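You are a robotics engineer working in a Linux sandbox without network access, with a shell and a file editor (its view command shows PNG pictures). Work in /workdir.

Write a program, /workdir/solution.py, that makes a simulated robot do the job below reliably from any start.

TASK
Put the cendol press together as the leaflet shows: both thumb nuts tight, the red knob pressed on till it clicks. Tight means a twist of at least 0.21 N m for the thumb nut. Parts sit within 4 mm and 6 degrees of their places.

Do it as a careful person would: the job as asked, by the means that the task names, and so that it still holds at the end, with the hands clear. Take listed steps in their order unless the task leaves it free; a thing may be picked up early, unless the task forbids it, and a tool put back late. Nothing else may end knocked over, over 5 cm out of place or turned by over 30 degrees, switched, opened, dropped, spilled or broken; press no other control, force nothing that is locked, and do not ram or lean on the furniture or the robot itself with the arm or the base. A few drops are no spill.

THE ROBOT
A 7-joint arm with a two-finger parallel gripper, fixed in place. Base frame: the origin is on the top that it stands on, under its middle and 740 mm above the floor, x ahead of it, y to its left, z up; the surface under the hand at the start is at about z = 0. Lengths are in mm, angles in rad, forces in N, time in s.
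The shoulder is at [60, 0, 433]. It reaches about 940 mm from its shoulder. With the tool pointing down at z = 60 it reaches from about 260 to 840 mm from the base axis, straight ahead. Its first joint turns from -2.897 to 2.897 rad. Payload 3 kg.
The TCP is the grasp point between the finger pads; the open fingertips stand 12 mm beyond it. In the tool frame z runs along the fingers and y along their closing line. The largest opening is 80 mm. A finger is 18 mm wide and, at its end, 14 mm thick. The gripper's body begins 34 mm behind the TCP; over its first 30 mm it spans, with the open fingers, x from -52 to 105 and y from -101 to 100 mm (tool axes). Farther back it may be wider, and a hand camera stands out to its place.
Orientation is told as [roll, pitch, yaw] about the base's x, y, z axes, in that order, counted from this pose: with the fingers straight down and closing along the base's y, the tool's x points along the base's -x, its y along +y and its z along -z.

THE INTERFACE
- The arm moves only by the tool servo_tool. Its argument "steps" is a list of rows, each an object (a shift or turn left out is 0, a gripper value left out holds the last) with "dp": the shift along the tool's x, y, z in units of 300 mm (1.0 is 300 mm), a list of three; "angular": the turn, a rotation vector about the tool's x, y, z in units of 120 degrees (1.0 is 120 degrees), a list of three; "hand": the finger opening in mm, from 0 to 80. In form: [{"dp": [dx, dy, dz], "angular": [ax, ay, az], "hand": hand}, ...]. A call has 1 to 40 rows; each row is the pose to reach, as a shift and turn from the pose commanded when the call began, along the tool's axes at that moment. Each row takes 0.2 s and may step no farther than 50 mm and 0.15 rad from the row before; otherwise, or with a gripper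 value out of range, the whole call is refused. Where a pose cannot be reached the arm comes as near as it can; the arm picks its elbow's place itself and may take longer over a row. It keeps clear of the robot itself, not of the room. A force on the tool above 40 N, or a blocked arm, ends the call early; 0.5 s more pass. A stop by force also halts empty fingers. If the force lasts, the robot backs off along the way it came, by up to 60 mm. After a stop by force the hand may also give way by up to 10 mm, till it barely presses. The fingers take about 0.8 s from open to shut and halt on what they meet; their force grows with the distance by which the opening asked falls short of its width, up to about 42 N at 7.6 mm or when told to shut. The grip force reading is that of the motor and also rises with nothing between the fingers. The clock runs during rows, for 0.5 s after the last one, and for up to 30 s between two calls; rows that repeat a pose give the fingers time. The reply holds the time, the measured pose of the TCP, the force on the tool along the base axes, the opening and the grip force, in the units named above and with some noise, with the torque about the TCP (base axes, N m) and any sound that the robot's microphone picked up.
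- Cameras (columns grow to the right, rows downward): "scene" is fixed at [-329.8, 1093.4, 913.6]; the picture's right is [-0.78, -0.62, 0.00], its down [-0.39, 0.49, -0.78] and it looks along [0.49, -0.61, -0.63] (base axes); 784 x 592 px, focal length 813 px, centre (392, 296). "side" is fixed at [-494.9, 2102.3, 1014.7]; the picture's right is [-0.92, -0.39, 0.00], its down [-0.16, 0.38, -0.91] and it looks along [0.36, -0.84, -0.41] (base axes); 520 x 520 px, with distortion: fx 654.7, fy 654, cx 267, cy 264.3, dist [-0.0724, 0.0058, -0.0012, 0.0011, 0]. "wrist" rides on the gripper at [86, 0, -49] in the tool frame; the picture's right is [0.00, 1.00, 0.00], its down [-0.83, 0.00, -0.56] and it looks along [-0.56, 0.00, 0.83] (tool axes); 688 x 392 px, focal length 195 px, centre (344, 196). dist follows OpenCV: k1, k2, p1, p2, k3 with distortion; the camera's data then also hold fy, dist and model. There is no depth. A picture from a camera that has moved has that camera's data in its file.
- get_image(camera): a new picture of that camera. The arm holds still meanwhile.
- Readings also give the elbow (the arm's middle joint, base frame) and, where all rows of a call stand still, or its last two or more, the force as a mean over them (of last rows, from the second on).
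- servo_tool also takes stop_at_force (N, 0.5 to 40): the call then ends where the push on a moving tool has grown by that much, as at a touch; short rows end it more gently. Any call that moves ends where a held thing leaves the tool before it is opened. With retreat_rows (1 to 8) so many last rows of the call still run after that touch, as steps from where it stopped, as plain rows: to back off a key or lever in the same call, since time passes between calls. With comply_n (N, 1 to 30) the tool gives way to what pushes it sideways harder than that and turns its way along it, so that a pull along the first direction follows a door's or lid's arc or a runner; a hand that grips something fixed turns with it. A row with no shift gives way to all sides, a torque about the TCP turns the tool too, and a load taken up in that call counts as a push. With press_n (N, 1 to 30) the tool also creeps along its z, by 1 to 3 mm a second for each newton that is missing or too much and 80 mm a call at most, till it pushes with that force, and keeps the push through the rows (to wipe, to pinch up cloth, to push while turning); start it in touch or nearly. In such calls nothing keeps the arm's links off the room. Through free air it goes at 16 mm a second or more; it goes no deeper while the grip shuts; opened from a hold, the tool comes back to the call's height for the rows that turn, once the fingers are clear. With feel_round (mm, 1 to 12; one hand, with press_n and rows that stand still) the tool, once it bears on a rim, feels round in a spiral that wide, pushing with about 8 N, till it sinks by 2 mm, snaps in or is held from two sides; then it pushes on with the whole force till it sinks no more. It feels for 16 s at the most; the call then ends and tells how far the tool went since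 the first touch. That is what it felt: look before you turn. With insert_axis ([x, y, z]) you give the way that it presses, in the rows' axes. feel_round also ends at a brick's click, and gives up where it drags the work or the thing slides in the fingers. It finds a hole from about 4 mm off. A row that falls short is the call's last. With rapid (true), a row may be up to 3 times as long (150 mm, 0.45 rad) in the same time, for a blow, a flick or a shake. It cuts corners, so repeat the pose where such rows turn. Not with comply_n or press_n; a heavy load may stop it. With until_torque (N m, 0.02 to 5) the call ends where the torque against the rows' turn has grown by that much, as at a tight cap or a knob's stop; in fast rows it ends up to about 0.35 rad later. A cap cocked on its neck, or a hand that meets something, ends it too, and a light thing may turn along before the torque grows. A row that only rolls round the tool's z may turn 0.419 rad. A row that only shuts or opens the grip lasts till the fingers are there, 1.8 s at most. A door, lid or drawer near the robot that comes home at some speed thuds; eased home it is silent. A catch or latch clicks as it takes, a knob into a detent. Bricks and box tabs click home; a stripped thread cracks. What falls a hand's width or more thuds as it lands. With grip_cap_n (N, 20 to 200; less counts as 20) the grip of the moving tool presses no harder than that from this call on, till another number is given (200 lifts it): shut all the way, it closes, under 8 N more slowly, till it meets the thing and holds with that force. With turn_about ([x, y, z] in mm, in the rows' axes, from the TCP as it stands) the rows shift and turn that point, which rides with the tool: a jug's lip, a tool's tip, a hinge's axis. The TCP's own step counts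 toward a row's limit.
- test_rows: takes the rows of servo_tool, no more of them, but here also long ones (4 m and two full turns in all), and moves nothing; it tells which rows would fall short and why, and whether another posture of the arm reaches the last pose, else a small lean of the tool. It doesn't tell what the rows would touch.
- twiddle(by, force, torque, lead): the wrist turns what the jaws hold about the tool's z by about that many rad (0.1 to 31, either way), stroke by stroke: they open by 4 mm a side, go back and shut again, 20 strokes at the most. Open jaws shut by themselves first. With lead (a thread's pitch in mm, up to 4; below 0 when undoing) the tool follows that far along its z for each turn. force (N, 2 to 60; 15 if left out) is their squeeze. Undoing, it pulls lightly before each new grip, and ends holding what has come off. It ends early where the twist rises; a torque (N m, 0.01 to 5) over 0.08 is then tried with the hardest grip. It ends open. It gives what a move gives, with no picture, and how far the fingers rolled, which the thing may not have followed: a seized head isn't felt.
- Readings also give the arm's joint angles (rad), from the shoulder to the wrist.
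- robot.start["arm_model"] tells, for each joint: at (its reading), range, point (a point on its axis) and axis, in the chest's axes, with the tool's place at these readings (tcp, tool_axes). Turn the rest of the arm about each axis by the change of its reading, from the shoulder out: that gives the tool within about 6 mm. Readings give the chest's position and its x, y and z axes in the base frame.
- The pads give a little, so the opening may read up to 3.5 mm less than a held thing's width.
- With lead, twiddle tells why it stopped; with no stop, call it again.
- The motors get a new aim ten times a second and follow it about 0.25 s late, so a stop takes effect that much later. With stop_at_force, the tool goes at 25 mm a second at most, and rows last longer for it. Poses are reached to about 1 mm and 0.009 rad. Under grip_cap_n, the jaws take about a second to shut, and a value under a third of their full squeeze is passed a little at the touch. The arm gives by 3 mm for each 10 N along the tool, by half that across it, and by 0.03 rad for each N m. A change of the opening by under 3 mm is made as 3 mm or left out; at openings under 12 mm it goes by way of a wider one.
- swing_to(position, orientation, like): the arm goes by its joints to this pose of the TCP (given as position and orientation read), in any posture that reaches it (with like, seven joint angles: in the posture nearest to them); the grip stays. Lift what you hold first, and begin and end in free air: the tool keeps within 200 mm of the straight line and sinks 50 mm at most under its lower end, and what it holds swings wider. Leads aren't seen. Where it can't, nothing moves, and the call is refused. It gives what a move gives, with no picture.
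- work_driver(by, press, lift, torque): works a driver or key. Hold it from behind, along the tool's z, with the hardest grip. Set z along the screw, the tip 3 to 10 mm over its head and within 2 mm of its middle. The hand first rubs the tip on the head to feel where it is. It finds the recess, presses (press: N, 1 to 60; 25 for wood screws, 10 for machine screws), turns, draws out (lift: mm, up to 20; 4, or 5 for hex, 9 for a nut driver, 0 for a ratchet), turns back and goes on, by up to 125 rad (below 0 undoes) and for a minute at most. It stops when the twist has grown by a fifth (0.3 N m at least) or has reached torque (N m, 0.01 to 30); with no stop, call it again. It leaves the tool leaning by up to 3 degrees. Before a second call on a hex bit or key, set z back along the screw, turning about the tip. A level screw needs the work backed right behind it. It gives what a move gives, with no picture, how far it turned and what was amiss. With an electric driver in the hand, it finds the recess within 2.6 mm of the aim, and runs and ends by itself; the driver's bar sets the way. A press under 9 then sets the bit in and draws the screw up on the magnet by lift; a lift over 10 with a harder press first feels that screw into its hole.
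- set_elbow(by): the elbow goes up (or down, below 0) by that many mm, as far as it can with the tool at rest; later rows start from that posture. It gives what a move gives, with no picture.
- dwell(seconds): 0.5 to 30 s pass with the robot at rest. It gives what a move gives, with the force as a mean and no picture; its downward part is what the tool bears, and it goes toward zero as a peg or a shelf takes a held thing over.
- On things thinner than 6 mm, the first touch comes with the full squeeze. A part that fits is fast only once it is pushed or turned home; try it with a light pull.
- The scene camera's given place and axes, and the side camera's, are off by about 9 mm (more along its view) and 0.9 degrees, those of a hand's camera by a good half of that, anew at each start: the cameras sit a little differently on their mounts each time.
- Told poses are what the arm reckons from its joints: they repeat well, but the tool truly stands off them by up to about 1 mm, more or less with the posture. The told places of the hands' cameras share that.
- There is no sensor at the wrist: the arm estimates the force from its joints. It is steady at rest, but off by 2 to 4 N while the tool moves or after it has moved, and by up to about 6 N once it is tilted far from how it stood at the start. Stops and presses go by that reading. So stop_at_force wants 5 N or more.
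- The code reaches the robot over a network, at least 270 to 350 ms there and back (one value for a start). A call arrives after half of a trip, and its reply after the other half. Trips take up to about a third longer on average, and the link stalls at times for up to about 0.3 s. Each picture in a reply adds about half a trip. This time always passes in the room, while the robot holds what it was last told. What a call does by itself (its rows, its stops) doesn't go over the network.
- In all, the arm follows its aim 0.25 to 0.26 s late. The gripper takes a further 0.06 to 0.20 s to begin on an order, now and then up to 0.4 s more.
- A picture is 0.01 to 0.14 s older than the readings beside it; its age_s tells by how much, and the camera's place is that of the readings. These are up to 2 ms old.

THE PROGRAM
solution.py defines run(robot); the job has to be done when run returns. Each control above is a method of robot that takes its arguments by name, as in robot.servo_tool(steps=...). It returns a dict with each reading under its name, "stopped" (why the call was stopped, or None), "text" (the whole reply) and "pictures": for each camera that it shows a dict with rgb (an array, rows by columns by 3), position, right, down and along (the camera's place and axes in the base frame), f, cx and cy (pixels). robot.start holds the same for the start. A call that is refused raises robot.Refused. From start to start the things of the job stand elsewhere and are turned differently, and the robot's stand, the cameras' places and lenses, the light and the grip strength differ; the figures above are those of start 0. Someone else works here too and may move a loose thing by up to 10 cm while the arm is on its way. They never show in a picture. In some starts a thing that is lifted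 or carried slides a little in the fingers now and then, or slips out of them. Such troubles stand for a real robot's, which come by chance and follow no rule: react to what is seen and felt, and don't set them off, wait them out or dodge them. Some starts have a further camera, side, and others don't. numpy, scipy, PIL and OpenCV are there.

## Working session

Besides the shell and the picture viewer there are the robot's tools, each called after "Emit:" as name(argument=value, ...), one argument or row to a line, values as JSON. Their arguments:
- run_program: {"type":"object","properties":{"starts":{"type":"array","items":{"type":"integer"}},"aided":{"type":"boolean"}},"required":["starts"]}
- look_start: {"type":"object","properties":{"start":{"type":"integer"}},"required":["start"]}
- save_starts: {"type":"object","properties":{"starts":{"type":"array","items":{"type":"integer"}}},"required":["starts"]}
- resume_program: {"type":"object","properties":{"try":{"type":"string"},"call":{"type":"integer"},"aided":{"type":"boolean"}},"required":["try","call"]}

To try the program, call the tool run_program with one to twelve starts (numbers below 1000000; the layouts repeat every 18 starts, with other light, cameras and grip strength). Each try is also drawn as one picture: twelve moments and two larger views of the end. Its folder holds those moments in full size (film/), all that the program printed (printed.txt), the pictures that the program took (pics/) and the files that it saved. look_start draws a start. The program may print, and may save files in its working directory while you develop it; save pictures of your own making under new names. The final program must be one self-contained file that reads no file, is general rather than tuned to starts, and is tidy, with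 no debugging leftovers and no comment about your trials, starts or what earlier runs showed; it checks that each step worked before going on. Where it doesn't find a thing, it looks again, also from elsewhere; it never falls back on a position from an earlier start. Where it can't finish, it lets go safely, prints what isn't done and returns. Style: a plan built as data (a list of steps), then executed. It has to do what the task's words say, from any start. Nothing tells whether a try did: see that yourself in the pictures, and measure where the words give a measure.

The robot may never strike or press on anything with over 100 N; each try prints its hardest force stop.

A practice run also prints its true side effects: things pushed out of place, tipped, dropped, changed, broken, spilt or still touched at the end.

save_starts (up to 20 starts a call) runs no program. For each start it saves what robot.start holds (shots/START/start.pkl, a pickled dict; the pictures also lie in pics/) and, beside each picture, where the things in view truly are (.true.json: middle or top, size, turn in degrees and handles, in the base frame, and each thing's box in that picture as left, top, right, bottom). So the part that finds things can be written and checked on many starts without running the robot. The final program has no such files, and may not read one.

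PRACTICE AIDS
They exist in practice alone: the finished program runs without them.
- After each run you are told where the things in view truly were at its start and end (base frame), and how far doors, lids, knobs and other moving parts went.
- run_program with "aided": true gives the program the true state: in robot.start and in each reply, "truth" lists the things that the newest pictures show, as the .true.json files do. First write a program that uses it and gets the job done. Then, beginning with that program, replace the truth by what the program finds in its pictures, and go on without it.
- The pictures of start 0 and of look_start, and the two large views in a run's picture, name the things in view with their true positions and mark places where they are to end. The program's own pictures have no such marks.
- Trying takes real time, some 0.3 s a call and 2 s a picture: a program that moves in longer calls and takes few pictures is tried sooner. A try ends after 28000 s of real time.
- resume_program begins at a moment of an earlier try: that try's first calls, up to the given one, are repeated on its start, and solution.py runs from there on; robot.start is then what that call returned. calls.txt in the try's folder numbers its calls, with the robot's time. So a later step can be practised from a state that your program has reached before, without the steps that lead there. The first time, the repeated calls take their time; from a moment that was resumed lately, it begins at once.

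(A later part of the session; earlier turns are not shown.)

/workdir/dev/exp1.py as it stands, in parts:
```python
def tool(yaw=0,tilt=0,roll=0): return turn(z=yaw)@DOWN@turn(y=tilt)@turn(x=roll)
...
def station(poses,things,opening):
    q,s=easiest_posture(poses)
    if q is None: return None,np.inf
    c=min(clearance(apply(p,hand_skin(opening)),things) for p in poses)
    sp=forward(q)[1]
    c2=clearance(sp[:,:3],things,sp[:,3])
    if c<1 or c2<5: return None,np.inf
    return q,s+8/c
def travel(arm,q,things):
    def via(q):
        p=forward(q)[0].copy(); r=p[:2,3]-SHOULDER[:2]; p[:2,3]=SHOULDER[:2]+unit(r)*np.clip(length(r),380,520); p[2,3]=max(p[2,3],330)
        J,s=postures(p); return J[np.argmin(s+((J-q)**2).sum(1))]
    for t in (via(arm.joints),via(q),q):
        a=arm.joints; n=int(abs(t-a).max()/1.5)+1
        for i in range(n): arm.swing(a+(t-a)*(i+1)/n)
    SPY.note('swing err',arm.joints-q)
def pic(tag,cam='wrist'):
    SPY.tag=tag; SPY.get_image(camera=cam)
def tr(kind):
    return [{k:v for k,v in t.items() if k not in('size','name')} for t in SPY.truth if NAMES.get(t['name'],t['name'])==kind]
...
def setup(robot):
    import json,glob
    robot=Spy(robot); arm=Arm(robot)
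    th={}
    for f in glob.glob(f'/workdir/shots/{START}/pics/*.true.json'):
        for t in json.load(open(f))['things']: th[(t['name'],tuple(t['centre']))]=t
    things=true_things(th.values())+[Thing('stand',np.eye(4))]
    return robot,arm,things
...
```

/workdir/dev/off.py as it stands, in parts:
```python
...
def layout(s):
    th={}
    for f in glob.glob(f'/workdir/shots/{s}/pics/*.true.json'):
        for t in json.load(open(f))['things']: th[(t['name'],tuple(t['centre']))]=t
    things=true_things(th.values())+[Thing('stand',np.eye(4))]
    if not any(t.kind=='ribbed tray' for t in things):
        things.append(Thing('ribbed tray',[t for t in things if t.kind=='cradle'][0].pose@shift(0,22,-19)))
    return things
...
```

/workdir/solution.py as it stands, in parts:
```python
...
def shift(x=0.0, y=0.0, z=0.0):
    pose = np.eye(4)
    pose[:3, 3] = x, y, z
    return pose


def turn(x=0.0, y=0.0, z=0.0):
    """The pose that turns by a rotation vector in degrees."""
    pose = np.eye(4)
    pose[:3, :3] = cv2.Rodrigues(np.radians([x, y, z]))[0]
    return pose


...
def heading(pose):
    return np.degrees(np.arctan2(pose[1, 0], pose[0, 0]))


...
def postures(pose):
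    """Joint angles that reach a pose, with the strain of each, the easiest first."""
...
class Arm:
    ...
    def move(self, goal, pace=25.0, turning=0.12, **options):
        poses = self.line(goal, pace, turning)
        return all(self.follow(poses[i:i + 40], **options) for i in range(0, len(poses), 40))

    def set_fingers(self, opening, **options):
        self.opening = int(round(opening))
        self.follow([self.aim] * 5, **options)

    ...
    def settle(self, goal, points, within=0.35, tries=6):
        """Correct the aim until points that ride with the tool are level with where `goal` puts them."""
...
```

```bash
cd /workdir && ls . src dev runs && cat src/a_geometry.py src/b_things.py
```

```text
.:
dev
pics
runs
shots
solution.py
src
start0
v

dev:
ba.py
base.py
exp1.py
kin0.py
mont.py
off.py
ortho.py
spy.py

runs:
002_start0
003_start7
004_start14
005_start7

src:
a_geometry.py
b_things.py
c_kinematics.py
d_arm.py
"""Assemble the cendol press.

The hand camera is calibrated on the spot, the parts are found by fitting their edges to its
pictures, and every move is checked against a model of what stands on the table. The job itself
is the list PLAN at the end of the file. Lengths are in mm; poses are 4 x 4 matrices.
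"""
from dataclasses import dataclass, field
from functools import lru_cache
from itertools import product

import cv2
import numpy as np
from scipy.spatial.transform import Rotation

# ------------------------------------------------------------------------------------ geometry

UP = np.array([0.0, 0.0, 1.0])


class Trouble(Exception):
    """A step did not go as it should."""


def shift(x=0.0, y=0.0, z=0.0):
    pose = np.eye(4)
    pose[:3, 3] = x, y, z
    return pose


def turn(x=0.0, y=0.0, z=0.0):
    """The pose that turns by a rotation vector in degrees."""
    pose = np.eye(4)
    pose[:3, :3] = cv2.Rodrigues(np.radians([x, y, z]))[0]
    return pose


def nudge(six):
    """A small motion from three shifts and three turns in degrees."""
    return shift(*six[:3]) @ turn(*six[3:])


def inverse(pose):
    back = np.eye(4)
    back[:3, :3] = pose[:3, :3].T
    back[:3, 3] = -pose[:3, :3].T @ pose[:3, 3]
    return back


def apply(pose, points):
    return np.asarray(points, float) @ pose[:3, :3].T + pose[:3, 3]


def rotation_vector(pose):
    return Rotation.from_matrix(pose[:3, :3]).as_rotvec()


def heading(pose):
    return np.degrees(np.arctan2(pose[1, 0], pose[0, 0]))


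def lean(pose):
    return np.degrees(np.arccos(np.clip(pose[2, 2], -1, 1)))


def wrap(degrees, period=360.0):
    return (degrees + period / 2) % period - period / 2


def length(vectors):
    return np.linalg.norm(vectors, axis=-1)


def unit(vectors):
    return vectors / np.maximum(length(vectors), 1e-9)[..., None]


def apart(a, b):
    """The level distance between two poses."""
    return length(a[:2, 3] - b[:2, 3])


def ring(radius, z, count):
    angle = (np.arange(count) + 0.5) * 2 * np.pi / count
    return np.c_[radius * np.cos(angle), radius * np.sin(angle), np.full(count, float(z))]


class Box:
    """A solid block, given by its spans in the axes of `pose`."""

    def __init__(self, x, y, z, pose=np.eye(4)):
        spans = np.array([x, y, z], float)
        self.half = abs(spans[:, 1] - spans[:, 0]) / 2
        self.pose = pose @ shift(*spans.mean(1))
        self.back = inverse(self.pose)

    def distance(self, points):
        beyond = abs(apply(self.back, points)) - self.half
        return length(np.maximum(beyond, 0)) + np.minimum(beyond.max(-1), 0)

    def skin(self, step):
        axes = [np.linspace(-h, h, int(np.ceil(2 * h / step)) + 1) for h in self.half]
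        grid = np.stack(np.meshgrid(*axes), -1).reshape(-1, 3)
        return apply(self.pose, grid[(abs(grid) > self.half - 1e-6).any(1)])


class Tube:
    """An upright cylinder, with a bore if one is given."""

    def __init__(self, radius, z, bore=0.0, x=0.0, y=0.0):
        self.radius, self.bore, self.z = radius, bore, z
        self.axis = np.array([x, y, 0.0])

    def distance(self, points):
        out = np.hypot(points[..., 0] - self.axis[0], points[..., 1] - self.axis[1])
        side = np.maximum(out - self.radius, self.bore - out if self.bore else -np.inf)
        end = np.maximum(self.z[0] - points[..., 2], points[..., 2] - self.z[1])
        return (np.hypot(np.maximum(side, 0), np.maximum(end, 0))
                + np.minimum(np.maximum(side, end), 0))

    def skin(self, step):
        count = max(6, int(2 * np.pi * self.radius / step))
        levels = np.linspace(*self.z, int(np.ceil((self.z[1] - self.z[0]) / step)) + 1)
        return np.vstack([ring(self.radius, z, count) for z in levels]) + self.axis


# ----------------------------------------------------------------------- the things on the table
# Each thing has its origin in the middle of its foot and its length along x.

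POST = 76.0
POST_TOP = 178.0


def tray_solids(x, y):
    return [Box((-x, x), (-y, y), (0, 4))] + [
        solid for s in (-1, 1) for solid in (Box((s * (x - 4), s * x), (-y, y), (0, 14)),
                                             Box((-x, x), (s * (y - 4), s * y), (0, 14)))]


SOLIDS = {
    "base": [Box((-100, 100), (-60, 60), (0, 18))] + [
        Tube(radius, (18, top), x=x) for x in (-POST, POST)
        for radius, top in ((10, 68), (4, POST_TOP))],
    "bowl": [Tube(34, (0, 4)), Tube(40, (4, 14), 31), Tube(47, (14, 27), 38),
             Tube(52, (27, 41), 46)],
    "cradle": [Box((-92, -20), (-29, 29), (0, 8)), Box((20, 92), (-29, 29), (0, 8)),
               Box((-20, 20), (-29, -20), (0, 8)), Box((-20, 20), (20, 29), (0, 8))],
    "spacer": [Tube(10, (0, 74))],
    "sieve": [Tube(21.5, (0, 5)), Tube(29, (5, 7)), Tube(29, (5, 21), 25)],
    "barrel": [Tube(24, (0, 60), 21)],
    "plunger": [Tube(20.5, (0, 12)), Tube(4, (12, 138)), Tube(2.5, (138, 148))],
    "lid": [Tube(20, (0, 4)), Tube(27, (4, 16))],
    "yoke": [Box((-92, 92), (-14, 14), (0, 12))],
    "nut": [Tube(14.5, (0, 16))],
    "knob": [Tube(10.5, (0, 12)), Tube(20, (12, 25)), Tube(14, (25, 31))],
    "ribbed tray": tray_solids(120, 130) + [
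        solid for s in (-1, 1) for solid in (Box((s * 51, s * 59), (-115, 15), (0, 19)),
                                             Tube(4, (0, 17), x=s * 75, y=75))],
    "blue tray": tray_solids(130, 130),
    "leaflet": [Box((-212, 212), (0, 60), (-30, 299), shift(y=-97) @ turn(x=-27))],
    "stand": [Box((-260, 146), (-130, 216), (70, 100)), Tube(125, (0, 70)),
              Box((-100, 75), (-98, 98), (100, 240)), Tube(72, (100, 330), x=60),
              Tube(80, (330, 490), x=60)],
}


@lru_cache(maxsize=None)
def skin(kind):
    return np.vstack([solid.skin(40 if kind in ("stand", "leaflet") else 7)
                      for solid in SOLIDS[kind]])


@lru_cache(maxsize=None)
def bounds(kind):
    return skin(kind).min(0), skin(kind).max(0)


def height(kind):
    return bounds(kind)[1][2]


@dataclass(eq=False)
class Thing:
    kind: str
    pose: np.ndarray
    seat: np.ndarray = None     # its pose on the base, once it is built in

    def distance(self, points, within=30.0):
        """How far each point is from the thing, up to `within`."""
        local = apply(inverse(self.pose), points)
        low, high = bounds(self.kind)
        near = ((local > low - within - 2) & (local < high + within + 2)).all(-1)
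        distance = np.full(near.shape, float(within))
        if near.any():
            distance[near] = np.minimum(within, np.min(
                [solid.distance(local[near]) for solid in SOLIDS[self.kind]], 0))
        return distance


def clearance(points, things, radii=0.0, within=30.0):
    """The least gap that points, or spheres round them, leave to the table and the things."""
    gaps = [thing.distance(points, within + np.max(radii)) for thing in things]
    return (np.min(gaps + [points[:, 2]], 0) - radii).min()
```

```bash
cd /workdir && cat src/c_kinematics.py src/d_arm.py dev/spy.py dev/exp1.py dev/off.py
```

```text
# ------------------------------------------------------------------------------- the arm's build

SHOULDER = np.array([60.0, 0.0, 433.0])
UPPER_ARM = np.array([82.5, 0.0, 316.0])
FOREARM = np.array([-82.5, 0.0, 384.0])
WRIST_TO_TCP = np.array([-88.0, 0.0, 207.0])
JOINT_RANGE = np.array([[-2.862, 2.862], [-1.728, 1.728], [-2.862, 2.862], [0.105, 3.037],
                        [-2.862, 2.862], [-0.576, 3.124], [-3.648, 2.077]])
JOINT_EASE = np.array([0.6, 0.4, 0.6, 0.16, 0.6, 0.25, 0.5])
DOWN = turn(y=180)


def about(axis, angles):
    """Rotation matrices about y or z."""
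    a, b = {"z": (0, 1), "y": (2, 0)}[axis]
    matrices = np.tile(np.eye(3), np.shape(angles) + (1, 1))
    matrices[..., a, a] = matrices[..., b, b] = np.cos(angles)
    matrices[..., b, a] = np.sin(angles)
    matrices[..., a, b] = -np.sin(angles)
    return matrices


def forward(joints):
    """The tool's pose, and spheres (centre, radius) that cover the forearm and the wrist."""
    upper = about("z", joints[0]) @ about("y", joints[1]) @ about("z", joints[2])
    fore = upper @ about("y", joints[3])
    last = fore @ about("z", joints[4]) @ about("y", joints[5])
    wrist = SHOULDER + upper @ UPPER_ARM + fore @ FOREARM
    pose = shift(*(wrist + last @ WRIST_TO_TCP))
    pose[:3, :3] = last @ about("z", joints[6])
    spheres = [[*(wrist - back * fore[:, 2] + side * last[:, 1]), radius]
               for back, side, radius in ((0, 0, 58), (0, 70, 55), (70, 80, 45), (140, 60, 45),
                                          (210, 20, 58), (0, -70, 55), (70, -80, 45))]
    spheres += [[*apply(pose, (0, 0, -back)), 54] for back in (165, 205, 245)]
    return pose, np.array(spheres)


def postures(pose):
    """Joint angles that reach a pose, with the strain of each, the easiest first."""
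    q7 = np.tile(np.linspace(*JOINT_RANGE[6], 240), 2)
    branch = np.repeat([1, -1], 240)
    last = pose[:3, :3] @ about("z", -q7)
    span = pose[:3, 3] - last @ WRIST_TO_TCP - SHOULDER
    a, b = length(UPPER_ARM), length(FOREARM)
    kink = np.arctan2(UPPER_ARM[0], UPPER_ARM[2]) - np.arctan2(FOREARM[0], FOREARM[2])
    with np.errstate(invalid="ignore"):
        q4 = kink + np.arccos((length(span) ** 2 - a * a - b * b) / (2 * a * b))
        in_fore = about("y", -q4) @ UPPER_ARM + FOREARM
        in_last = np.einsum("nji,nj->ni", last, span)
        q6 = (branch * np.arccos(in_fore[:, 2] / np.hypot(in_last[:, 0], in_last[:, 2]))
              - np.arctan2(in_last[:, 0], in_last[:, 2]))
    bent = np.einsum("nij,nj->ni", about("y", q6), in_last)
    q5 = wrap(np.arctan2(0, in_fore[:, 0]) - np.arctan2(bent[:, 1], bent[:, 0]), 2 * np.pi)
    upper = last @ about("y", -q6) @ about("z", -q5) @ about("y", -q4)
    found = []
    for sign in (1, -1):
        found.append(np.c_[np.arctan2(sign * upper[:, 1, 2], sign * upper[:, 0, 2]),
                           sign * np.arccos(np.clip(upper[:, 2, 2], -1, 1)),
                           np.arctan2(sign * upper[:, 2, 1], -sign * upper[:, 2, 0]),
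                           q4, q5, wrap(q6, 2 * np.pi), q7])
    joints = np.vstack(found)
    sideways = np.tile(upper @ UPPER_ARM @ unit(np.cross(UP, pose[:3, 3] - SHOULDER)), 2)
    room = np.minimum(joints - JOINT_RANGE[:, 0], JOINT_RANGE[:, 1] - joints)
    strain = (4 * (np.maximum(1 - room / JOINT_EASE, 0) ** 2).sum(1) + (sideways / 90) ** 2
              + 0.1 * joints[:, 2] ** 2 + 0.15 * joints[:, 4] ** 2)
    raised = np.tile((upper @ UPPER_ARM)[:, 2], 2) > -40
    good = np.flatnonzero((room > 0.02).all(1) & raised & (abs(sideways) < 190))
    good = good[np.argsort(strain[good])]
    return joints[good], strain[good]


def easiest_posture(poses):
    """The posture at the first pose from which the arm best passes through the others."""
    start, strain = (values[:40] for values in postures(poses[0]))
    at = start
    for pose in poses[1:]:
        joints, later = postures(pose)
        if not len(joints) or not len(at):
            return None, np.inf
        change = (at[:, None] - joints) * (0.3, 1, 0.3, 0, 1, 0, 1)
        cost = later + 2 * (change ** 2).sum(-1)
        at, strain = joints[cost.argmin(1)], np.maximum(strain, cost.min(1))
    return (start[strain.argmin()], strain.min()) if len(start) else (None, np.inf)


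@lru_cache(maxsize=None)
def hand_solids(opening):
    """The hand with its camera and fingers, in the tool's axes."""
    solids = [Box((-21, 21), (-102, 102), (-34, -50)), Box((-25, 25), (-104, 104), (-50, -72)),
              Box((-31, 31), (-102, 102), (-72, -112)), Box((-48, 48), (-98, 98), (-112, -150)),
              Box((-56, -22), (-18, 18), (-43, -85)),
              Box((0, 66), (-5, 5), (-5, 5), shift(31, 0, -97) @ turn(y=-23)),
              Box((-13, 13), (-13, 13), (-13, 13), shift(98, 0, -67) @ turn(y=-34))]
    for side in (-1, 1):
        face = side * opening / 2
        solids += [Box((-9, 9), (face, face + side * 14), (12, -6)),
                   Box((-10, 10), (face + side * 9, face + side * 20), (-6, -14)),
                   Box((-11, 11), (face + side * 13, face + side * 26), (-14, -34))]
    return solids


@lru_cache(maxsize=None)
def hand_skin(opening):
    return np.vstack([solid.skin(5 if solid.half.max() < 40 else 8 if solid.pose[2, 3] > -70 else 14)
                      for solid in hand_solids(opening)])


# ------------------------------------------------------------------------------ moving the arm

class Arm:
    """The robot's controls, taking poses in the base frame."""

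    def __init__(self, robot):
        self.robot = robot
        self.read(robot.start)
        self.aim = self.pose
        self.opening = round(self.width)

    def read(self, reply):
        self.reply = reply
        self.pose = shift(*reply["position"]) @ DOWN
        self.pose[:3, :3] = (Rotation.from_euler("xyz", reply["orientation"]).as_matrix()
                             @ self.pose[:3, :3])
        self.joints = np.array(reply["joint angles"])
        self.force = np.array(reply.get("mean force", reply["ft_force"]))
        self.width = reply["width"]

    def follow(self, poses, **options):
        """Run one call through the poses; true if it got to the last one."""
        steps = [inverse(self.aim) @ pose for pose in poses]
        self.read(self.robot.servo_tool(steps=[
            {"dp": (step[:3, 3] / 300).tolist(), "hand": float(self.opening),
             "angular": (rotation_vector(step) / np.radians(120)).tolist()}
            for step in steps], **options))
        self.fell_short = "out of reach" in self.reply["text"]
        done = not self.reply["stopped"] and not self.fell_short
        self.aim = poses[-1] if done else self.pose
        return done

    def line(self, goal, pace=25.0, turning=0.12):
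        """Poses from the present aim to the goal, at most `pace` mm apart."""
        step = inverse(self.aim) @ goal
        spin = rotation_vector(step)
        count = int(max(length(step[:3, 3]) / pace, length(spin) / turning)) + 1
        return [self.aim @ nudge(np.r_[step[:3, 3], np.degrees(spin)] * (i + 1) / count)
                for i in range(count)]

    def move(self, goal, pace=25.0, turning=0.12, **options):
        poses = self.line(goal, pace, turning)
        return all(self.follow(poses[i:i + 40], **options) for i in range(0, len(poses), 40))

    def set_fingers(self, opening, **options):
        self.opening = int(round(opening))
        self.follow([self.aim] * 5, **options)

    def swing(self, joints):
        pose = forward(joints)[0]
        angles = Rotation.from_matrix((pose @ DOWN)[:3, :3]).as_euler("xyz")
        self.read(self.robot.swing_to(position=pose[:3, 3].tolist(), orientation=angles.tolist(),
                                      like=joints.tolist()))
        self.aim = self.pose if self.reply["stopped"] else pose
        return not self.reply["stopped"]

    def settle(self, goal, points, within=0.35, tries=6):
        """Correct the aim until points that ride with the tool are level with where `goal` puts them."""
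        for _ in range(tries):
            error = apply(goal, points) - apply(self.pose, points)
            if length(error[:, :2]).max() < within:
                break
            middle = apply(self.pose, points).mean(0)
            spin = np.degrees(rotation_vector(goal @ inverse(self.pose)))[2] * (len(points) > 1)
            self.follow([shift(*(middle + 0.7 * error.mean(0))) @ turn(z=0.6 * spin)
                         @ shift(*-middle) @ self.aim])



# ---- development wrapper
import pickle as _pk, time as _time
np.set_printoptions(precision=2,suppress=True,linewidth=200)
NAMES={'press base':'base','enamel bowl':'bowl','cradle plate':'cradle','yoke bar':'yoke','sieve cup':'sieve','barrel lid':'lid','thumb nut':'nut','palm knob':'knob','cendol press leaflet':'leaflet','draining tray':'blue tray'}
class Spy:
    STD=('t','position','orientation','ft_force','moment','width','grasp_force','joint angles','elbow','chest position','chest axes','stopped','text','pictures','truth','arm_model',"joints allow a turn about the tool's z of",'stops so far','taken')
    def __init__(s,r):
        s.r=r; s.start=r.start; s.Refused=r.Refused; s.n=0; s.np=0; s.last=r.start; s.truth=r.start.get('truth'); s.log=open('log.txt','w',buffering=1); s.tag=''; s.extra={}
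        import builtins
        def pr(*a,**k): builtins.print(*a,**k); builtins.print('>>',*a,file=s.log)
        globals()['print']=pr; globals()['SPY']=s
    def note(s,*a):
        import builtins; builtins.print('##',*a,file=s.log)
    def __getattr__(s,name):
        def call(**k):
            try: rep=getattr(s.r,name)(**k)
            except s.r.Refused as e:
                s.log.write(f'REFUSED {name} {e}\n'); raise
            s.n+=1
            kk={a:b for a,b in k.items() if a not in('steps','position','orientation','like')}
            if name=='get_image':
                s.truth=rep.get('truth')
                pc=rep['pictures'][k['camera']]
                _pk.dump(dict(pc,rgb=cv2.imencode('.png',pc['rgb'])[1],reading={a:b for a,b in s.last.items() if a!='pictures'},truth=s.truth,**s.extra),open(f'{s.n:03d}_{s.tag}.pkl','wb'))
                s.log.write(f'{s.n} picture {s.tag}\n')
            elif 'position' in rep:
                s.last=rep
                ex={a:b for a,b in rep.items() if a not in s.STD and not a.startswith('stopped')}
                s.log.write(f"{s.n} t{rep['t']} {name[:5]}{len(k.get('steps',[])) or ''} {kk or ''} p{rep['position']} o{rep['orientation']} F{rep['ft_force']} M{rep['moment']} w{rep['width']}/{rep['grasp_force']} q{np.round(rep['joint angles'],2).tolist()} {rep['stopped'] or ''} {ex or ''}\n".replace(', ',','))
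            else: s.log.write(f"{s.n} {name} {rep['text']}\n")
            return rep
        return call
def true_things(truth):
    return [Thing(NAMES.get(t['name'],t['name']),shift(t['centre'][0],t['centre'][1],t['foot_top_z'][0])@turn(z=t['yaw'])) for t in truth or [] if NAMES.get(t['name'],t['name']) in SOLIDS]

def tool(yaw=0,tilt=0,roll=0): return turn(z=yaw)@DOWN@turn(y=tilt)@turn(x=roll)
GR={'bowl':[(shift(0,49.5,38)@tool(0,0,r),3,24) for r in (18,)],
 'cradle':[(shift(-x,0,5)@tool(),58,76) for x in (34,)],
 'spacer':[(shift(0,0,71)@tool(0,15),20,40)],
 'sieve':[(shift(0,0,19)@tool(),58,76)],
 'barrel':[(shift(0,0,53)@tool(),48,70)],
 'plunger':[(shift(0,0,128)@tool(0,20),8,34)],
 'lid':[(shift(2,0,17.5)@tool(0,42),54,74)],
 'yoke':[(shift(42,0,10)@tool(),28,50)],
 'nut':[(shift(0,0,17)@tool(),29,44)],
 'knob':[(shift(0,0,24)@tool(),40,60)]}
def station(poses,things,opening):
    q,s=easiest_posture(poses)
    if q is None: return None,np.inf
    c=min(clearance(apply(p,hand_skin(opening)),things) for p in poses)
    sp=forward(q)[1]
    c2=clearance(sp[:,:3],things,sp[:,3])
    if c<1 or c2<5: return None,np.inf
    return q,s+8/c
def travel(arm,q,things):
    def via(q):
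        p=forward(q)[0].copy(); r=p[:2,3]-SHOULDER[:2]; p[:2,3]=SHOULDER[:2]+unit(r)*np.clip(length(r),380,520); p[2,3]=max(p[2,3],330)
        J,s=postures(p); return J[np.argmin(s+((J-q)**2).sum(1))]
    for t in (via(arm.joints),via(q),q):
        a=arm.joints; n=int(abs(t-a).max()/1.5)+1
        for i in range(n): arm.swing(a+(t-a)*(i+1)/n)
    SPY.note('swing err',arm.joints-q)
def pic(tag,cam='wrist'):
    SPY.tag=tag; SPY.get_image(camera=cam)
def tr(kind):
    return [{k:v for k,v in t.items() if k not in('size','name')} for t in SPY.truth if NAMES.get(t['name'],t['name'])==kind]
PL=[('bowl',0,18,200),('cradle',0,68,178),('spacer',76,76,178),('spacer',-76,76,178),('sieve',0,71,76),('barrel',0,78,92),('plunger',0,78,138),('lid',0,134,226)]
def setup(robot):
    import json,glob
    robot=Spy(robot); arm=Arm(robot)
    th={}
    for f in glob.glob(f'/workdir/shots/{START}/pics/*.true.json'):
        for t in json.load(open(f))['things']: th[(t['name'],tuple(t['centre']))]=t
    things=true_things(th.values())+[Thing('stand',np.eye(4))]
    return robot,arm,things
def transfer(robot,arm,things,kind,x,z,entry,release=True):
        base=[t for t in things if t.kind=='base'][0]
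        pic('scene','scene')
        th=[t for t in things if t.kind==kind and t.seat is None][0]
        c=[t for t in true_things(SPY.truth) if t.kind==kind]
        if c and min(apart(t.pose,th.pose) for t in c)<105: th.pose=min(c,key=lambda t:apart(t.pose,th.pose)).pose
        oth=[t for t in things if t is not th]
        G,w,op=GR[kind][0]
        yaws=(0,180) if kind in('cradle','yoke') else range(0,360,10)
        best=min(((*station([shift(z=h)@th.pose@turn(z=y)@G for h in (70,0)],oth,op),y) for y in yaws),key=lambda a:a[1])
        P=th.pose@turn(z=best[2])@G
        seat=base.pose@shift(x,0,z); low=18 if kind=='cradle' else 0
        top=max(entry+12,190 if kind!='plunger' else 0)-z
        b2=min(((*station([shift(z=h)@seat@turn(z=y)@G for h in (top,low)],oth,min(80,w+12)),y) for y in yaws),key=lambda a:a[1])
        S=seat@turn(z=b2[2])@G
        print(kind,'pick',best,'place',b2)
        SPY.extra=dict(kind=kind,G=G)
        arm.set_fingers(op)
        J,s=postures(shift(z=130)@P); travel(arm,J[np.argmin(((J-best[0])**2).sum(1))],oth)
        arm.move(shift(z=60)@P); pic(kind+'_pre')
        arm.move(shift(z=20)@P,10); arm.move(P,4,stop_at_force=8); arm.settle(P,[[0,0,0]]); pic(kind+'_at')
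        arm.set_fingers(0); pic(kind+'_shut'); SPY.note(tr(kind))
        arm.move(shift(z=30)@P,8); arm.move(shift(z=130)@P,20); pic(kind+'_up'); SPY.note(tr(kind))
        travel(arm,b2[0],oth); pic(kind+'_over'); SPY.note(tr(kind),'seat',seat[:3,3])
        H=shift(z=(entry+4-z) if kind!='bowl' else 12)@S
        pts=apply(inverse(G),[[0,0,0]] if len(yaws)>2 else [[76,0,0],[-76,0,0]])
        arm.move(H,5,stop_at_force=10); arm.settle(H,pts); pic(kind+'_hover'); SPY.note(tr(kind))
        ok=arm.move(shift(z=-10)@arm.aim,1,stop_at_force=7)
        if ok: ok=arm.move(shift(z=S[2,3]+low-(0 if low else 4)-arm.aim[2,3])@arm.aim,2,stop_at_force=8)
        SPY.note('foot z',(arm.pose@inverse(G))[2,3])
        pic(kind+'_down'); SPY.note(tr(kind))
        if not release: return th,G,S
        if (arm.pose@inverse(G))[2,3]>z+low+4: print('STUCK'); return
        arm.set_fingers(min(80,w+12)); arm.move(shift(z=40)@arm.aim,10); pic(kind+'_done'); print(tr(kind),tr('base'))
        arm.move(shift(z=top)@S,15)
        th.pose=seat; th.seat=seat
        return True
import json,glob
def layout(s):
    th={}
    for f in glob.glob(f'/workdir/shots/{s}/pics/*.true.json'):
        for t in json.load(open(f))['things']: th[(t['name'],tuple(t['centre']))]=t
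    things=true_things(th.values())+[Thing('stand',np.eye(4))]
    if not any(t.kind=='ribbed tray' for t in things):
        things.append(Thing('ribbed tray',[t for t in things if t.kind=='cradle'][0].pose@shift(0,22,-19)))
    return things
def one(things,k): return [t for t in things if t.kind==k][0]
```

View /workdir/start0/pics/000_scene.png

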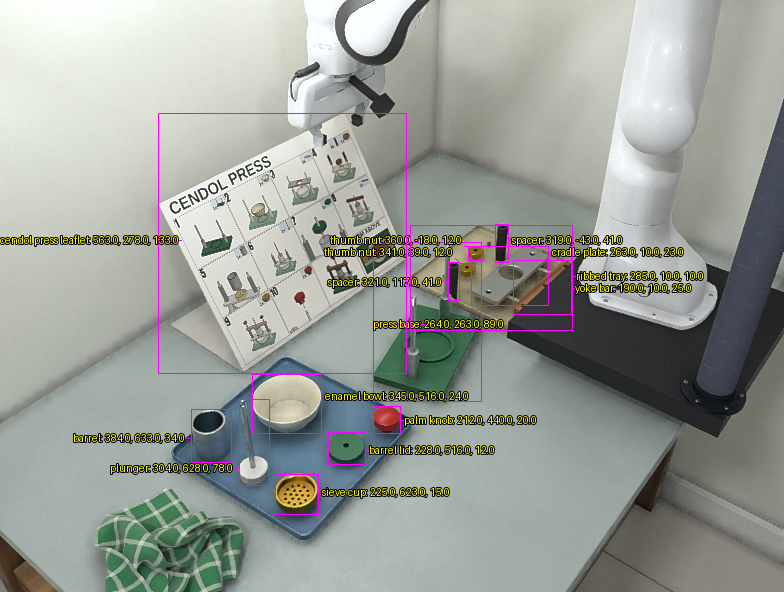

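View /workdir/start0/pics/000_wrist.png

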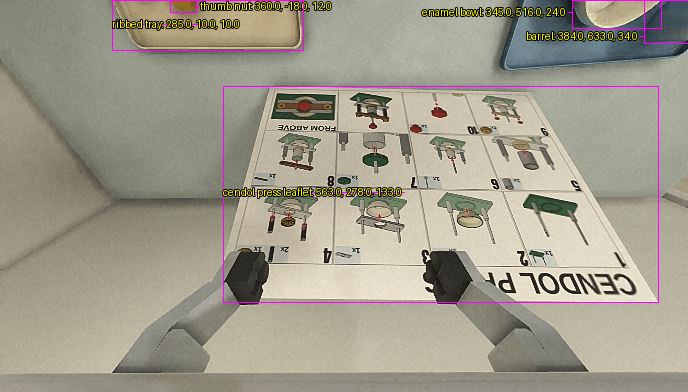

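```bash
cd /workdir && cat > /tmp/l.py <<'EOF'
np.set_printoptions(precision=0,suppress=True,linewidth=250)
for s in range(18):
    th=layout(s)
    print(s,' '.join(f"{t.kind[:4] if t.kind!='blue tray' else 'blue'}({t.pose[0,3]:.0f},{t.pose[1,3]:.0f}"+(f",{t.pose[2,3]:.0f}z" if t.kind in('spacer','knob','nut') and abs(t.pose[2,3]-4)>1 else '')+(f",{heading(t.pose):.0f}°" if t.kind in('base','ribbed tray','leaflet','blue tray') else '')+")" for t in sorted(th,key=lambda t:t.kind) if t.kind!='stand'))
EOF
cat src/[a-d]_*.py dev/off.py /tmp/l.py > /tmp/r.py && python3 /tmp/r.py; tail -30 solution.py; cat shots/0/pics/000_scene.true.json | head -c 2500
```

```text
        top=max(entry+12,190 if kind!='plunger' else 0)-z
        b2=min(((*station([shift(z=h)@seat@turn(z=y)@G for h in (top,low)],oth,min(80,w+12)),y) for y in yaws),key=lambda a:a[1])
        S=seat@turn(z=b2[2])@G
        print(kind,'pick',best,'place',b2)
        SPY.extra=dict(kind=kind,G=G)
        arm.set_fingers(op)
        J,s=postures(shift(z=130)@P); travel(arm,J[np.argmin(((J-best[0])**2).sum(1))],oth)
        arm.move(shift(z=60)@P); pic(kind+'_pre')
        arm.move(shift(z=20)@P,10); arm.move(P,4,stop_at_force=8); arm.settle(P,[[0,0,0]]); pic(kind+'_at')
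        arm.set_fingers(0); pic(kind+'_shut'); SPY.note(tr(kind))
        arm.move(shift(z=30)@P,8); arm.move(shift(z=130)@P,20); pic(kind+'_up'); SPY.note(tr(kind))
        travel(arm,b2[0],oth); pic(kind+'_over'); SPY.note(tr(kind),'seat',seat[:3,3])
        H=shift(z=(entry+4-z) if kind!='bowl' else 12)@S
        pts=apply(inverse(G),[[0,0,0]] if len(yaws)>2 else [[76,0,0],[-76,0,0]])
        arm.move(H,5,stop_at_force=10); arm.settle(H,pts); pic(kind+'_hover'); SPY.note(tr(kind))
        ok=arm.move(shift(z=-10)@arm.aim,1,stop_at_force=7)
        if ok: ok=arm.move(shift(z=S[2,3]+low-(0 if low else 4)-arm.aim[2,3])@arm.aim,2,stop_at_force=8)
        SPY.note('foot z',(arm.pose@inverse(G))[2,3])
        pic(kind+'_down'); SPY.note(tr(kind))
        if not release: return th,G,S
        if (arm.pose@inverse(G))[2,3]>z+low+4: print('STUCK'); return
        arm.set_fingers(min(80,w+12)); arm.move(shift(z=40)@arm.aim,10); pic(kind+'_done'); print(tr(kind),tr('base'))
        arm.move(shift(z=top)@S,15)
        th.pose=seat; th.seat=seat
        return True
START=7
def run(robot):
    robot,arm,things=setup(robot)
    for p in PL:
        if not transfer(robot,arm,things,*p): break
{"time_s": 0.0, "things": [{"name": "press base", "centre": [264.0, 263.0, 89.0], "size": [200.0, 120.0, 178.0], "yaw": -74.0, "tilt": 0, "foot_top_z": [0.0, 178.0], "box": [373, 242, 481, 401]}, {"name": "enamel bowl", "centre": [345.0, 516.0, 24.0], "size": [104.0, 101.0, 41.0], "yaw": 147.0, "tilt": 0, "foot_top_z": [4.0, 45.0], "box": [252, 374, 321, 433]}, {"name": "spacer", "centre": [321.0, 117.0, 41.0], "size": [20.0, 20.0, 74.0], "yaw": 26.0, "tilt": 0, "foot_top_z": [4.0, 78.0], "box": [448, 262, 459, 300]}, {"name": "spacer", "centre": [319.0, -43.0, 41.0], "size": [20.0, 20.0, 74.0],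 "yaw": -59.0, "tilt": 0, "foot_top_z": [4.0, 78.0], "box": [495, 224, 508, 262]}, {"name": "cradle plate", "centre": [263.0, 10.0, 23.0], "size": [184.0, 58.0, 8.0], "yaw": -90.0, "tilt": 0, "foot_top_z": [19.0, 27.0], "box": [471, 246, 548, 305]}, {"name": "yoke bar", "centre": [190.0, 10.0, 25.0], "size": [184.0, 28.0, 12.0], "yaw": -90.0, "tilt": 0, "foot_top_z": [19.0, 31.0], "box": [513, 260, 571, 314]}, {"name": "sieve cup", "centre": [225.0, 623.0, 15.0], "size": [58.0, 58.0, 21.0], "yaw": -86.0, "tilt": 0, "foot_top_z": [4.0, 25.0], "box": [275, 474, 318, 514]}, {"name": "barrel", "centre": [384.0, 633.0, 34.0], "size": [49.0, 48.0, 60.0], "yaw": -86.0, "tilt": 0, "foot_top_z": [4.0, 64.0], "box": [191, 409, 231, 462]}, {"name": "plunger", "centre": [304.0, 628.0, 78.0], "size": [41.0, 41.0, 148.0], "yaw": -86.0, "tilt": 0, "foot_top_z": [4.0, 152.0], "box": [239, 399, 269, 485]}, {"name": "barrel lid", "centre": [228.0, 516.0, 12.0], "size": [54.0, 51.0, 16.0], "yaw": -73.0, "tilt": 0, "foot_top_z": [4.0, 20.0], "box": [328, 432, 365, 464]}, {"name": "thumb nut", "centre": [341.0, 39.0, 12.0], "size": [30.0, 29.0, 16.0], "yaw": 89.0, "tilt": 0, "foot_top_z": [4.0, 20.0], "box": [459, 263, 475, 277]}, {"name": "thumb nut", "centre": [360.0, -18.0, 12.0], "size": [30.0, 29.0, 16.0], "yaw": -90.0, "tilt": 0, "foot_top_z": [4.0, 20.0], "box": [468, 246, 483, 260]}, {"name": "palm knob", "centre": [212.0, 440.0, 20.0], "size": [40.0, 40.0, 31.0], "yaw": 16.0, "tilt": 0, "foot_top_z": [4.0, 35.0], "box": [373, 406, 400, 433]}, {"name": "cendol press leaflet", "centre": [563.0, 278.0, 133.0], "size": [420.0, 193.0, 265.0], "yaw": -91.0, "tilt": 0, "foot_top_z": [0.0, 265.0], "box": [158, 113, 406, 373]}, {"name": "ribbed tray", "centre": [285.0, 10.0, 10.0], "size": [240.0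, 260.0, 19.0], "yaw": -90.0, "tilt": 0, "foot_top_z": [0.0, 19.0], "box": [410, 225, 572, 3Traceback (most recent call last):
  File "/tmp/r.py", line 392, in <module>
    th=layout(s)
  File "/tmp/r.py", line 385, in layout
    things=true_things(th.values())+[Thing('stand',np.eye(4))]
           ^^^^^^^^^^^
NameError: name 'true_things' is not defined
```

```bash
cd /workdir && cat src/[a-d]_*.py dev/spy.py dev/off.py /tmp/l.py > /tmp/r.py && python3 /tmp/r.py
```

```text
0 barr(384,633) base(264,263,-74°) bowl(345,516) crad(263,10) knob(212,440) leaf(563,278,-91°) lid(228,516) nut(341,39) nut(360,-18) plun(304,628) ribb(285,10,-90°) siev(225,623) spac(321,117) spac(319,-43) yoke(190,10)
1 barr(380,669) base(319,336,-168°) bowl(360,526) crad(272,58) knob(267,489) lid(223,580) nut(349,156) nut(369,28) plun(300,666) ribb(294,58,-91°) siev(220,662) spac(230,199,0z) spac(368,-19) yoke(199,59)
2 barr(631,97) base(329,-115,-76°) blue(513,104,-138°) bowl(528,10) crad(125,-252) knob(402,105) leaf(462,-313,-133°) lid(463,160) nut(212,-303) nut(172,-342) plun(577,156) ribb(140,-268,-137°) siev(523,215) spac(246,-271) spac(137,-374) yoke(75,-199)
3 barr(383,524) base(309,169,-112°) blue(296,444,-91°) bowl(355,382) crad(263,-90) knob(210,363) lid(221,445) nut(360,-62) nut(360,-118) plun(315,491) ribb(285,-90,-90°) siev(223,527) spac(321,-4) spac(339,-178) yoke(190,-90)
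4 barr(370,617) base(263,277,-95°) bowl(345,475) crad(258,20) knob(231,466) leaf(546,273,-88°) lid(210,535) nut(356,43) nut(331,-11) plun(290,617) ribb(280,19,-93°) siev(210,617) spac(332,95) spac(337,-73) yoke(185,24)
5 barr(399,606) base(260,256,-87°) bowl(344,497) crad(263,10) knob(221,429) leaf(567,321,-90°) lid(225,525) nut(360,38) nut(341,-15) plun(319,613) ribb(285,10,-90°) siev(239,620) spac(360,107) spac(360,-65) yoke(190,10)
6 barr(627,104) base(337,-97,-7°) blue(509,106,-135°) bowl(554,32) crad(122,-250) knob(398,101) lid(456,159) nut(211,-298) nut(148,-332) plun(571,160) ribb(138,-266,-135°) siev(514,217) spac(226,-239) spac(114,-369) yoke(71,-198)
7 barr(700,161) base(437,-8,-52°) blue(583,176,-141°) bowl(555,100) crad(193,-179) knob(438,178) leaf(530,-251,-136°) lid(536,235) nut(281,-228) nut(242,-267) plun(636,208) ribb(209,-194,-135°) siev(600,286) spac(234,-216) spac(271,-73,0z) yoke(141,-127)
8 barr(377,635) base(289,264,-88°) bowl(356,492) crad(261,11) knob(258,457) leaf(545,252,-90°) lid(241,547) nut(356,44) nut(359,-12) plun(297,632) ribb(283,12,-87°) siev(217,630) spac(328,111) spac(362,-58) yoke(188,7)
9 barr(397,508) base(317,180,178°) blue(307,432,-94°) bowl(362,344) crad(259,-63) knob(227,355) lid(240,424) nut(355,-32) nut(357,-88) plun(317,513) ribb(281,-62,-88°) siev(237,519) spac(325,33) spac(322,-135) yoke(186,-66)
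10 barr(370,717) base(278,385,9°) blue(285,635,-90°) bowl(333,596) crad(263,110) knob(210,553) leaf(557,432,-89°) lid(200,615) nut(335,129) nut(329,33) plun(301,731) ribb(285,110,-90°) siev(195,695) spac(321,242,0z) spac(324,180) yoke(190,110)
11 barr(377,530) base(293,179,-169°) blue(293,448,-90°) bowl(334,360) crad(263,-90) knob(218,366) leaf(553,200,-88°) lid(218,448) nut(360,-62) nut(360,-118) plun(290,488) ribb(285,-90,-90°) siev(217,530) spac(320,-177) spac(319,-130) yoke(190,-90)
12 barr(391,678) base(319,330,29°) bowl(354,546) crad(256,56) knob(228,511) lid(237,586) nut(331,82) nut(354,33) plun(307,663) ribb(278,57,-87°) siev(209,674) spac(328,147) spac(357,-14) yoke(183,52)
13 barr(379,669) base(264,324,-97°) bowl(355,526) crad(260,71) knob(240,494) lid(220,585) nut(356,103) nut(358,47) plun(299,668) ribb(282,72,-88°) siev(217,683) spac(346,164) spac(347,-9) yoke(187,69)
14 barr(386,558) base(321,208,20°) blue(290,491,-99°) bowl(316,462) crad(257,-45) knob(207,344,0z) lid(216,502) nut(349,-5) nut(357,-60) plun(307,571) ribb(279,-42,-83°) siev(221,573) spac(343,42) spac(363,-107) yoke(184,-54)
15 barr(627,104) base(347,-103,58°) blue(509,106,-135°) bowl(509,21) crad(126,-249) knob(371,116) leaf(510,-259,-132°) lid(456,159) nut(214,-299) nut(174,-338) plun(535,134) ribb(142,-265,-135°) siev(514,217) spac(247,-266) spac(140,-371) yoke(74,-197)
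16 barr(370,617) base(303,274,169°) blue(285,535,-90°) bowl(345,475) crad(263,10) knob(307,563) leaf(543,352,-90°) lid(186,449) nut(360,38) nut(360,-18) plun(290,617) ribb(285,10,-90°) siev(210,617) spac(360,85) spac(360,-65) yoke(190,10)
17 barr(715,178) base(383,-16,-136°) blue(598,171,-130°) bowl(604,86) crad(193,-179) knob(498,106) leaf(582,-221,-135°) lid(566,190) nut(266,-214) nut(242,-267) plun(655,230) ribb(209,-195,-135°) siev(594,282) spac(330,-176) spac(178,-274) yoke(141,-127)
```

```bash
cd /workdir && cat src/[a-d]_*.py dev/spy.py dev/exp1.py - > solution.py <<'EOF'
START=7
def run(robot):
    robot,arm,things=setup(robot)
    base=[t for t in things if t.kind=='base'][0]
    th=[t for t in things if t.kind=='cradle'][0]; oth=[t for t in things if t is not th]
    G=shift(0,0,7)@tool()
    best=min(((*station([shift(z=h)@th.pose@turn(z=y)@G for h in (70,0)],oth,4),y) for y in range(0,360,10)),key=lambda a:a[1])
    print(best)
    G=turn(z=best[2])@G; P=th.pose@G
    arm.set_fingers(4)
    J,s=postures(shift(z=130)@P); travel(arm,J[np.argmin(((J-best[0])**2).sum(1))],oth)
    pic('a'); print(tr('cradle'))
    arm.move(shift(z=30)@P,10); arm.settle(shift(z=30)@P,[[0,0,0]]); pic('pre'); arm.move(P,4,stop_at_force=8); arm.settle(P,[[0,0,0]]); pic('at')
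    arm.set_fingers(30); pic('open'); print(tr('cradle'))
    arm.move(shift(z=30)@P,8); pic('up'); print(tr('cradle'))
    arm.move(shift(z=120)@P,30); pic('up2'); print(tr('cradle'))
    SPY.dwell(seconds=20); pic('up3'); print(tr('cradle'))
    arm.move(shift(z=120)@P@turn(z=20),30);arm.move(shift(z=120)@P,30); pic('up4'); print(tr('cradle'))
    arm.move(shift(z=10)@P,20)
    arm.move(shift(z=-8)@P,2,stop_at_force=7); pic('down'); print(tr('cradle'))
    arm.move(shift(z=20)@P,4); pic('up5'); print(tr('cradle'))
EOF
```

```text
(no output)
```

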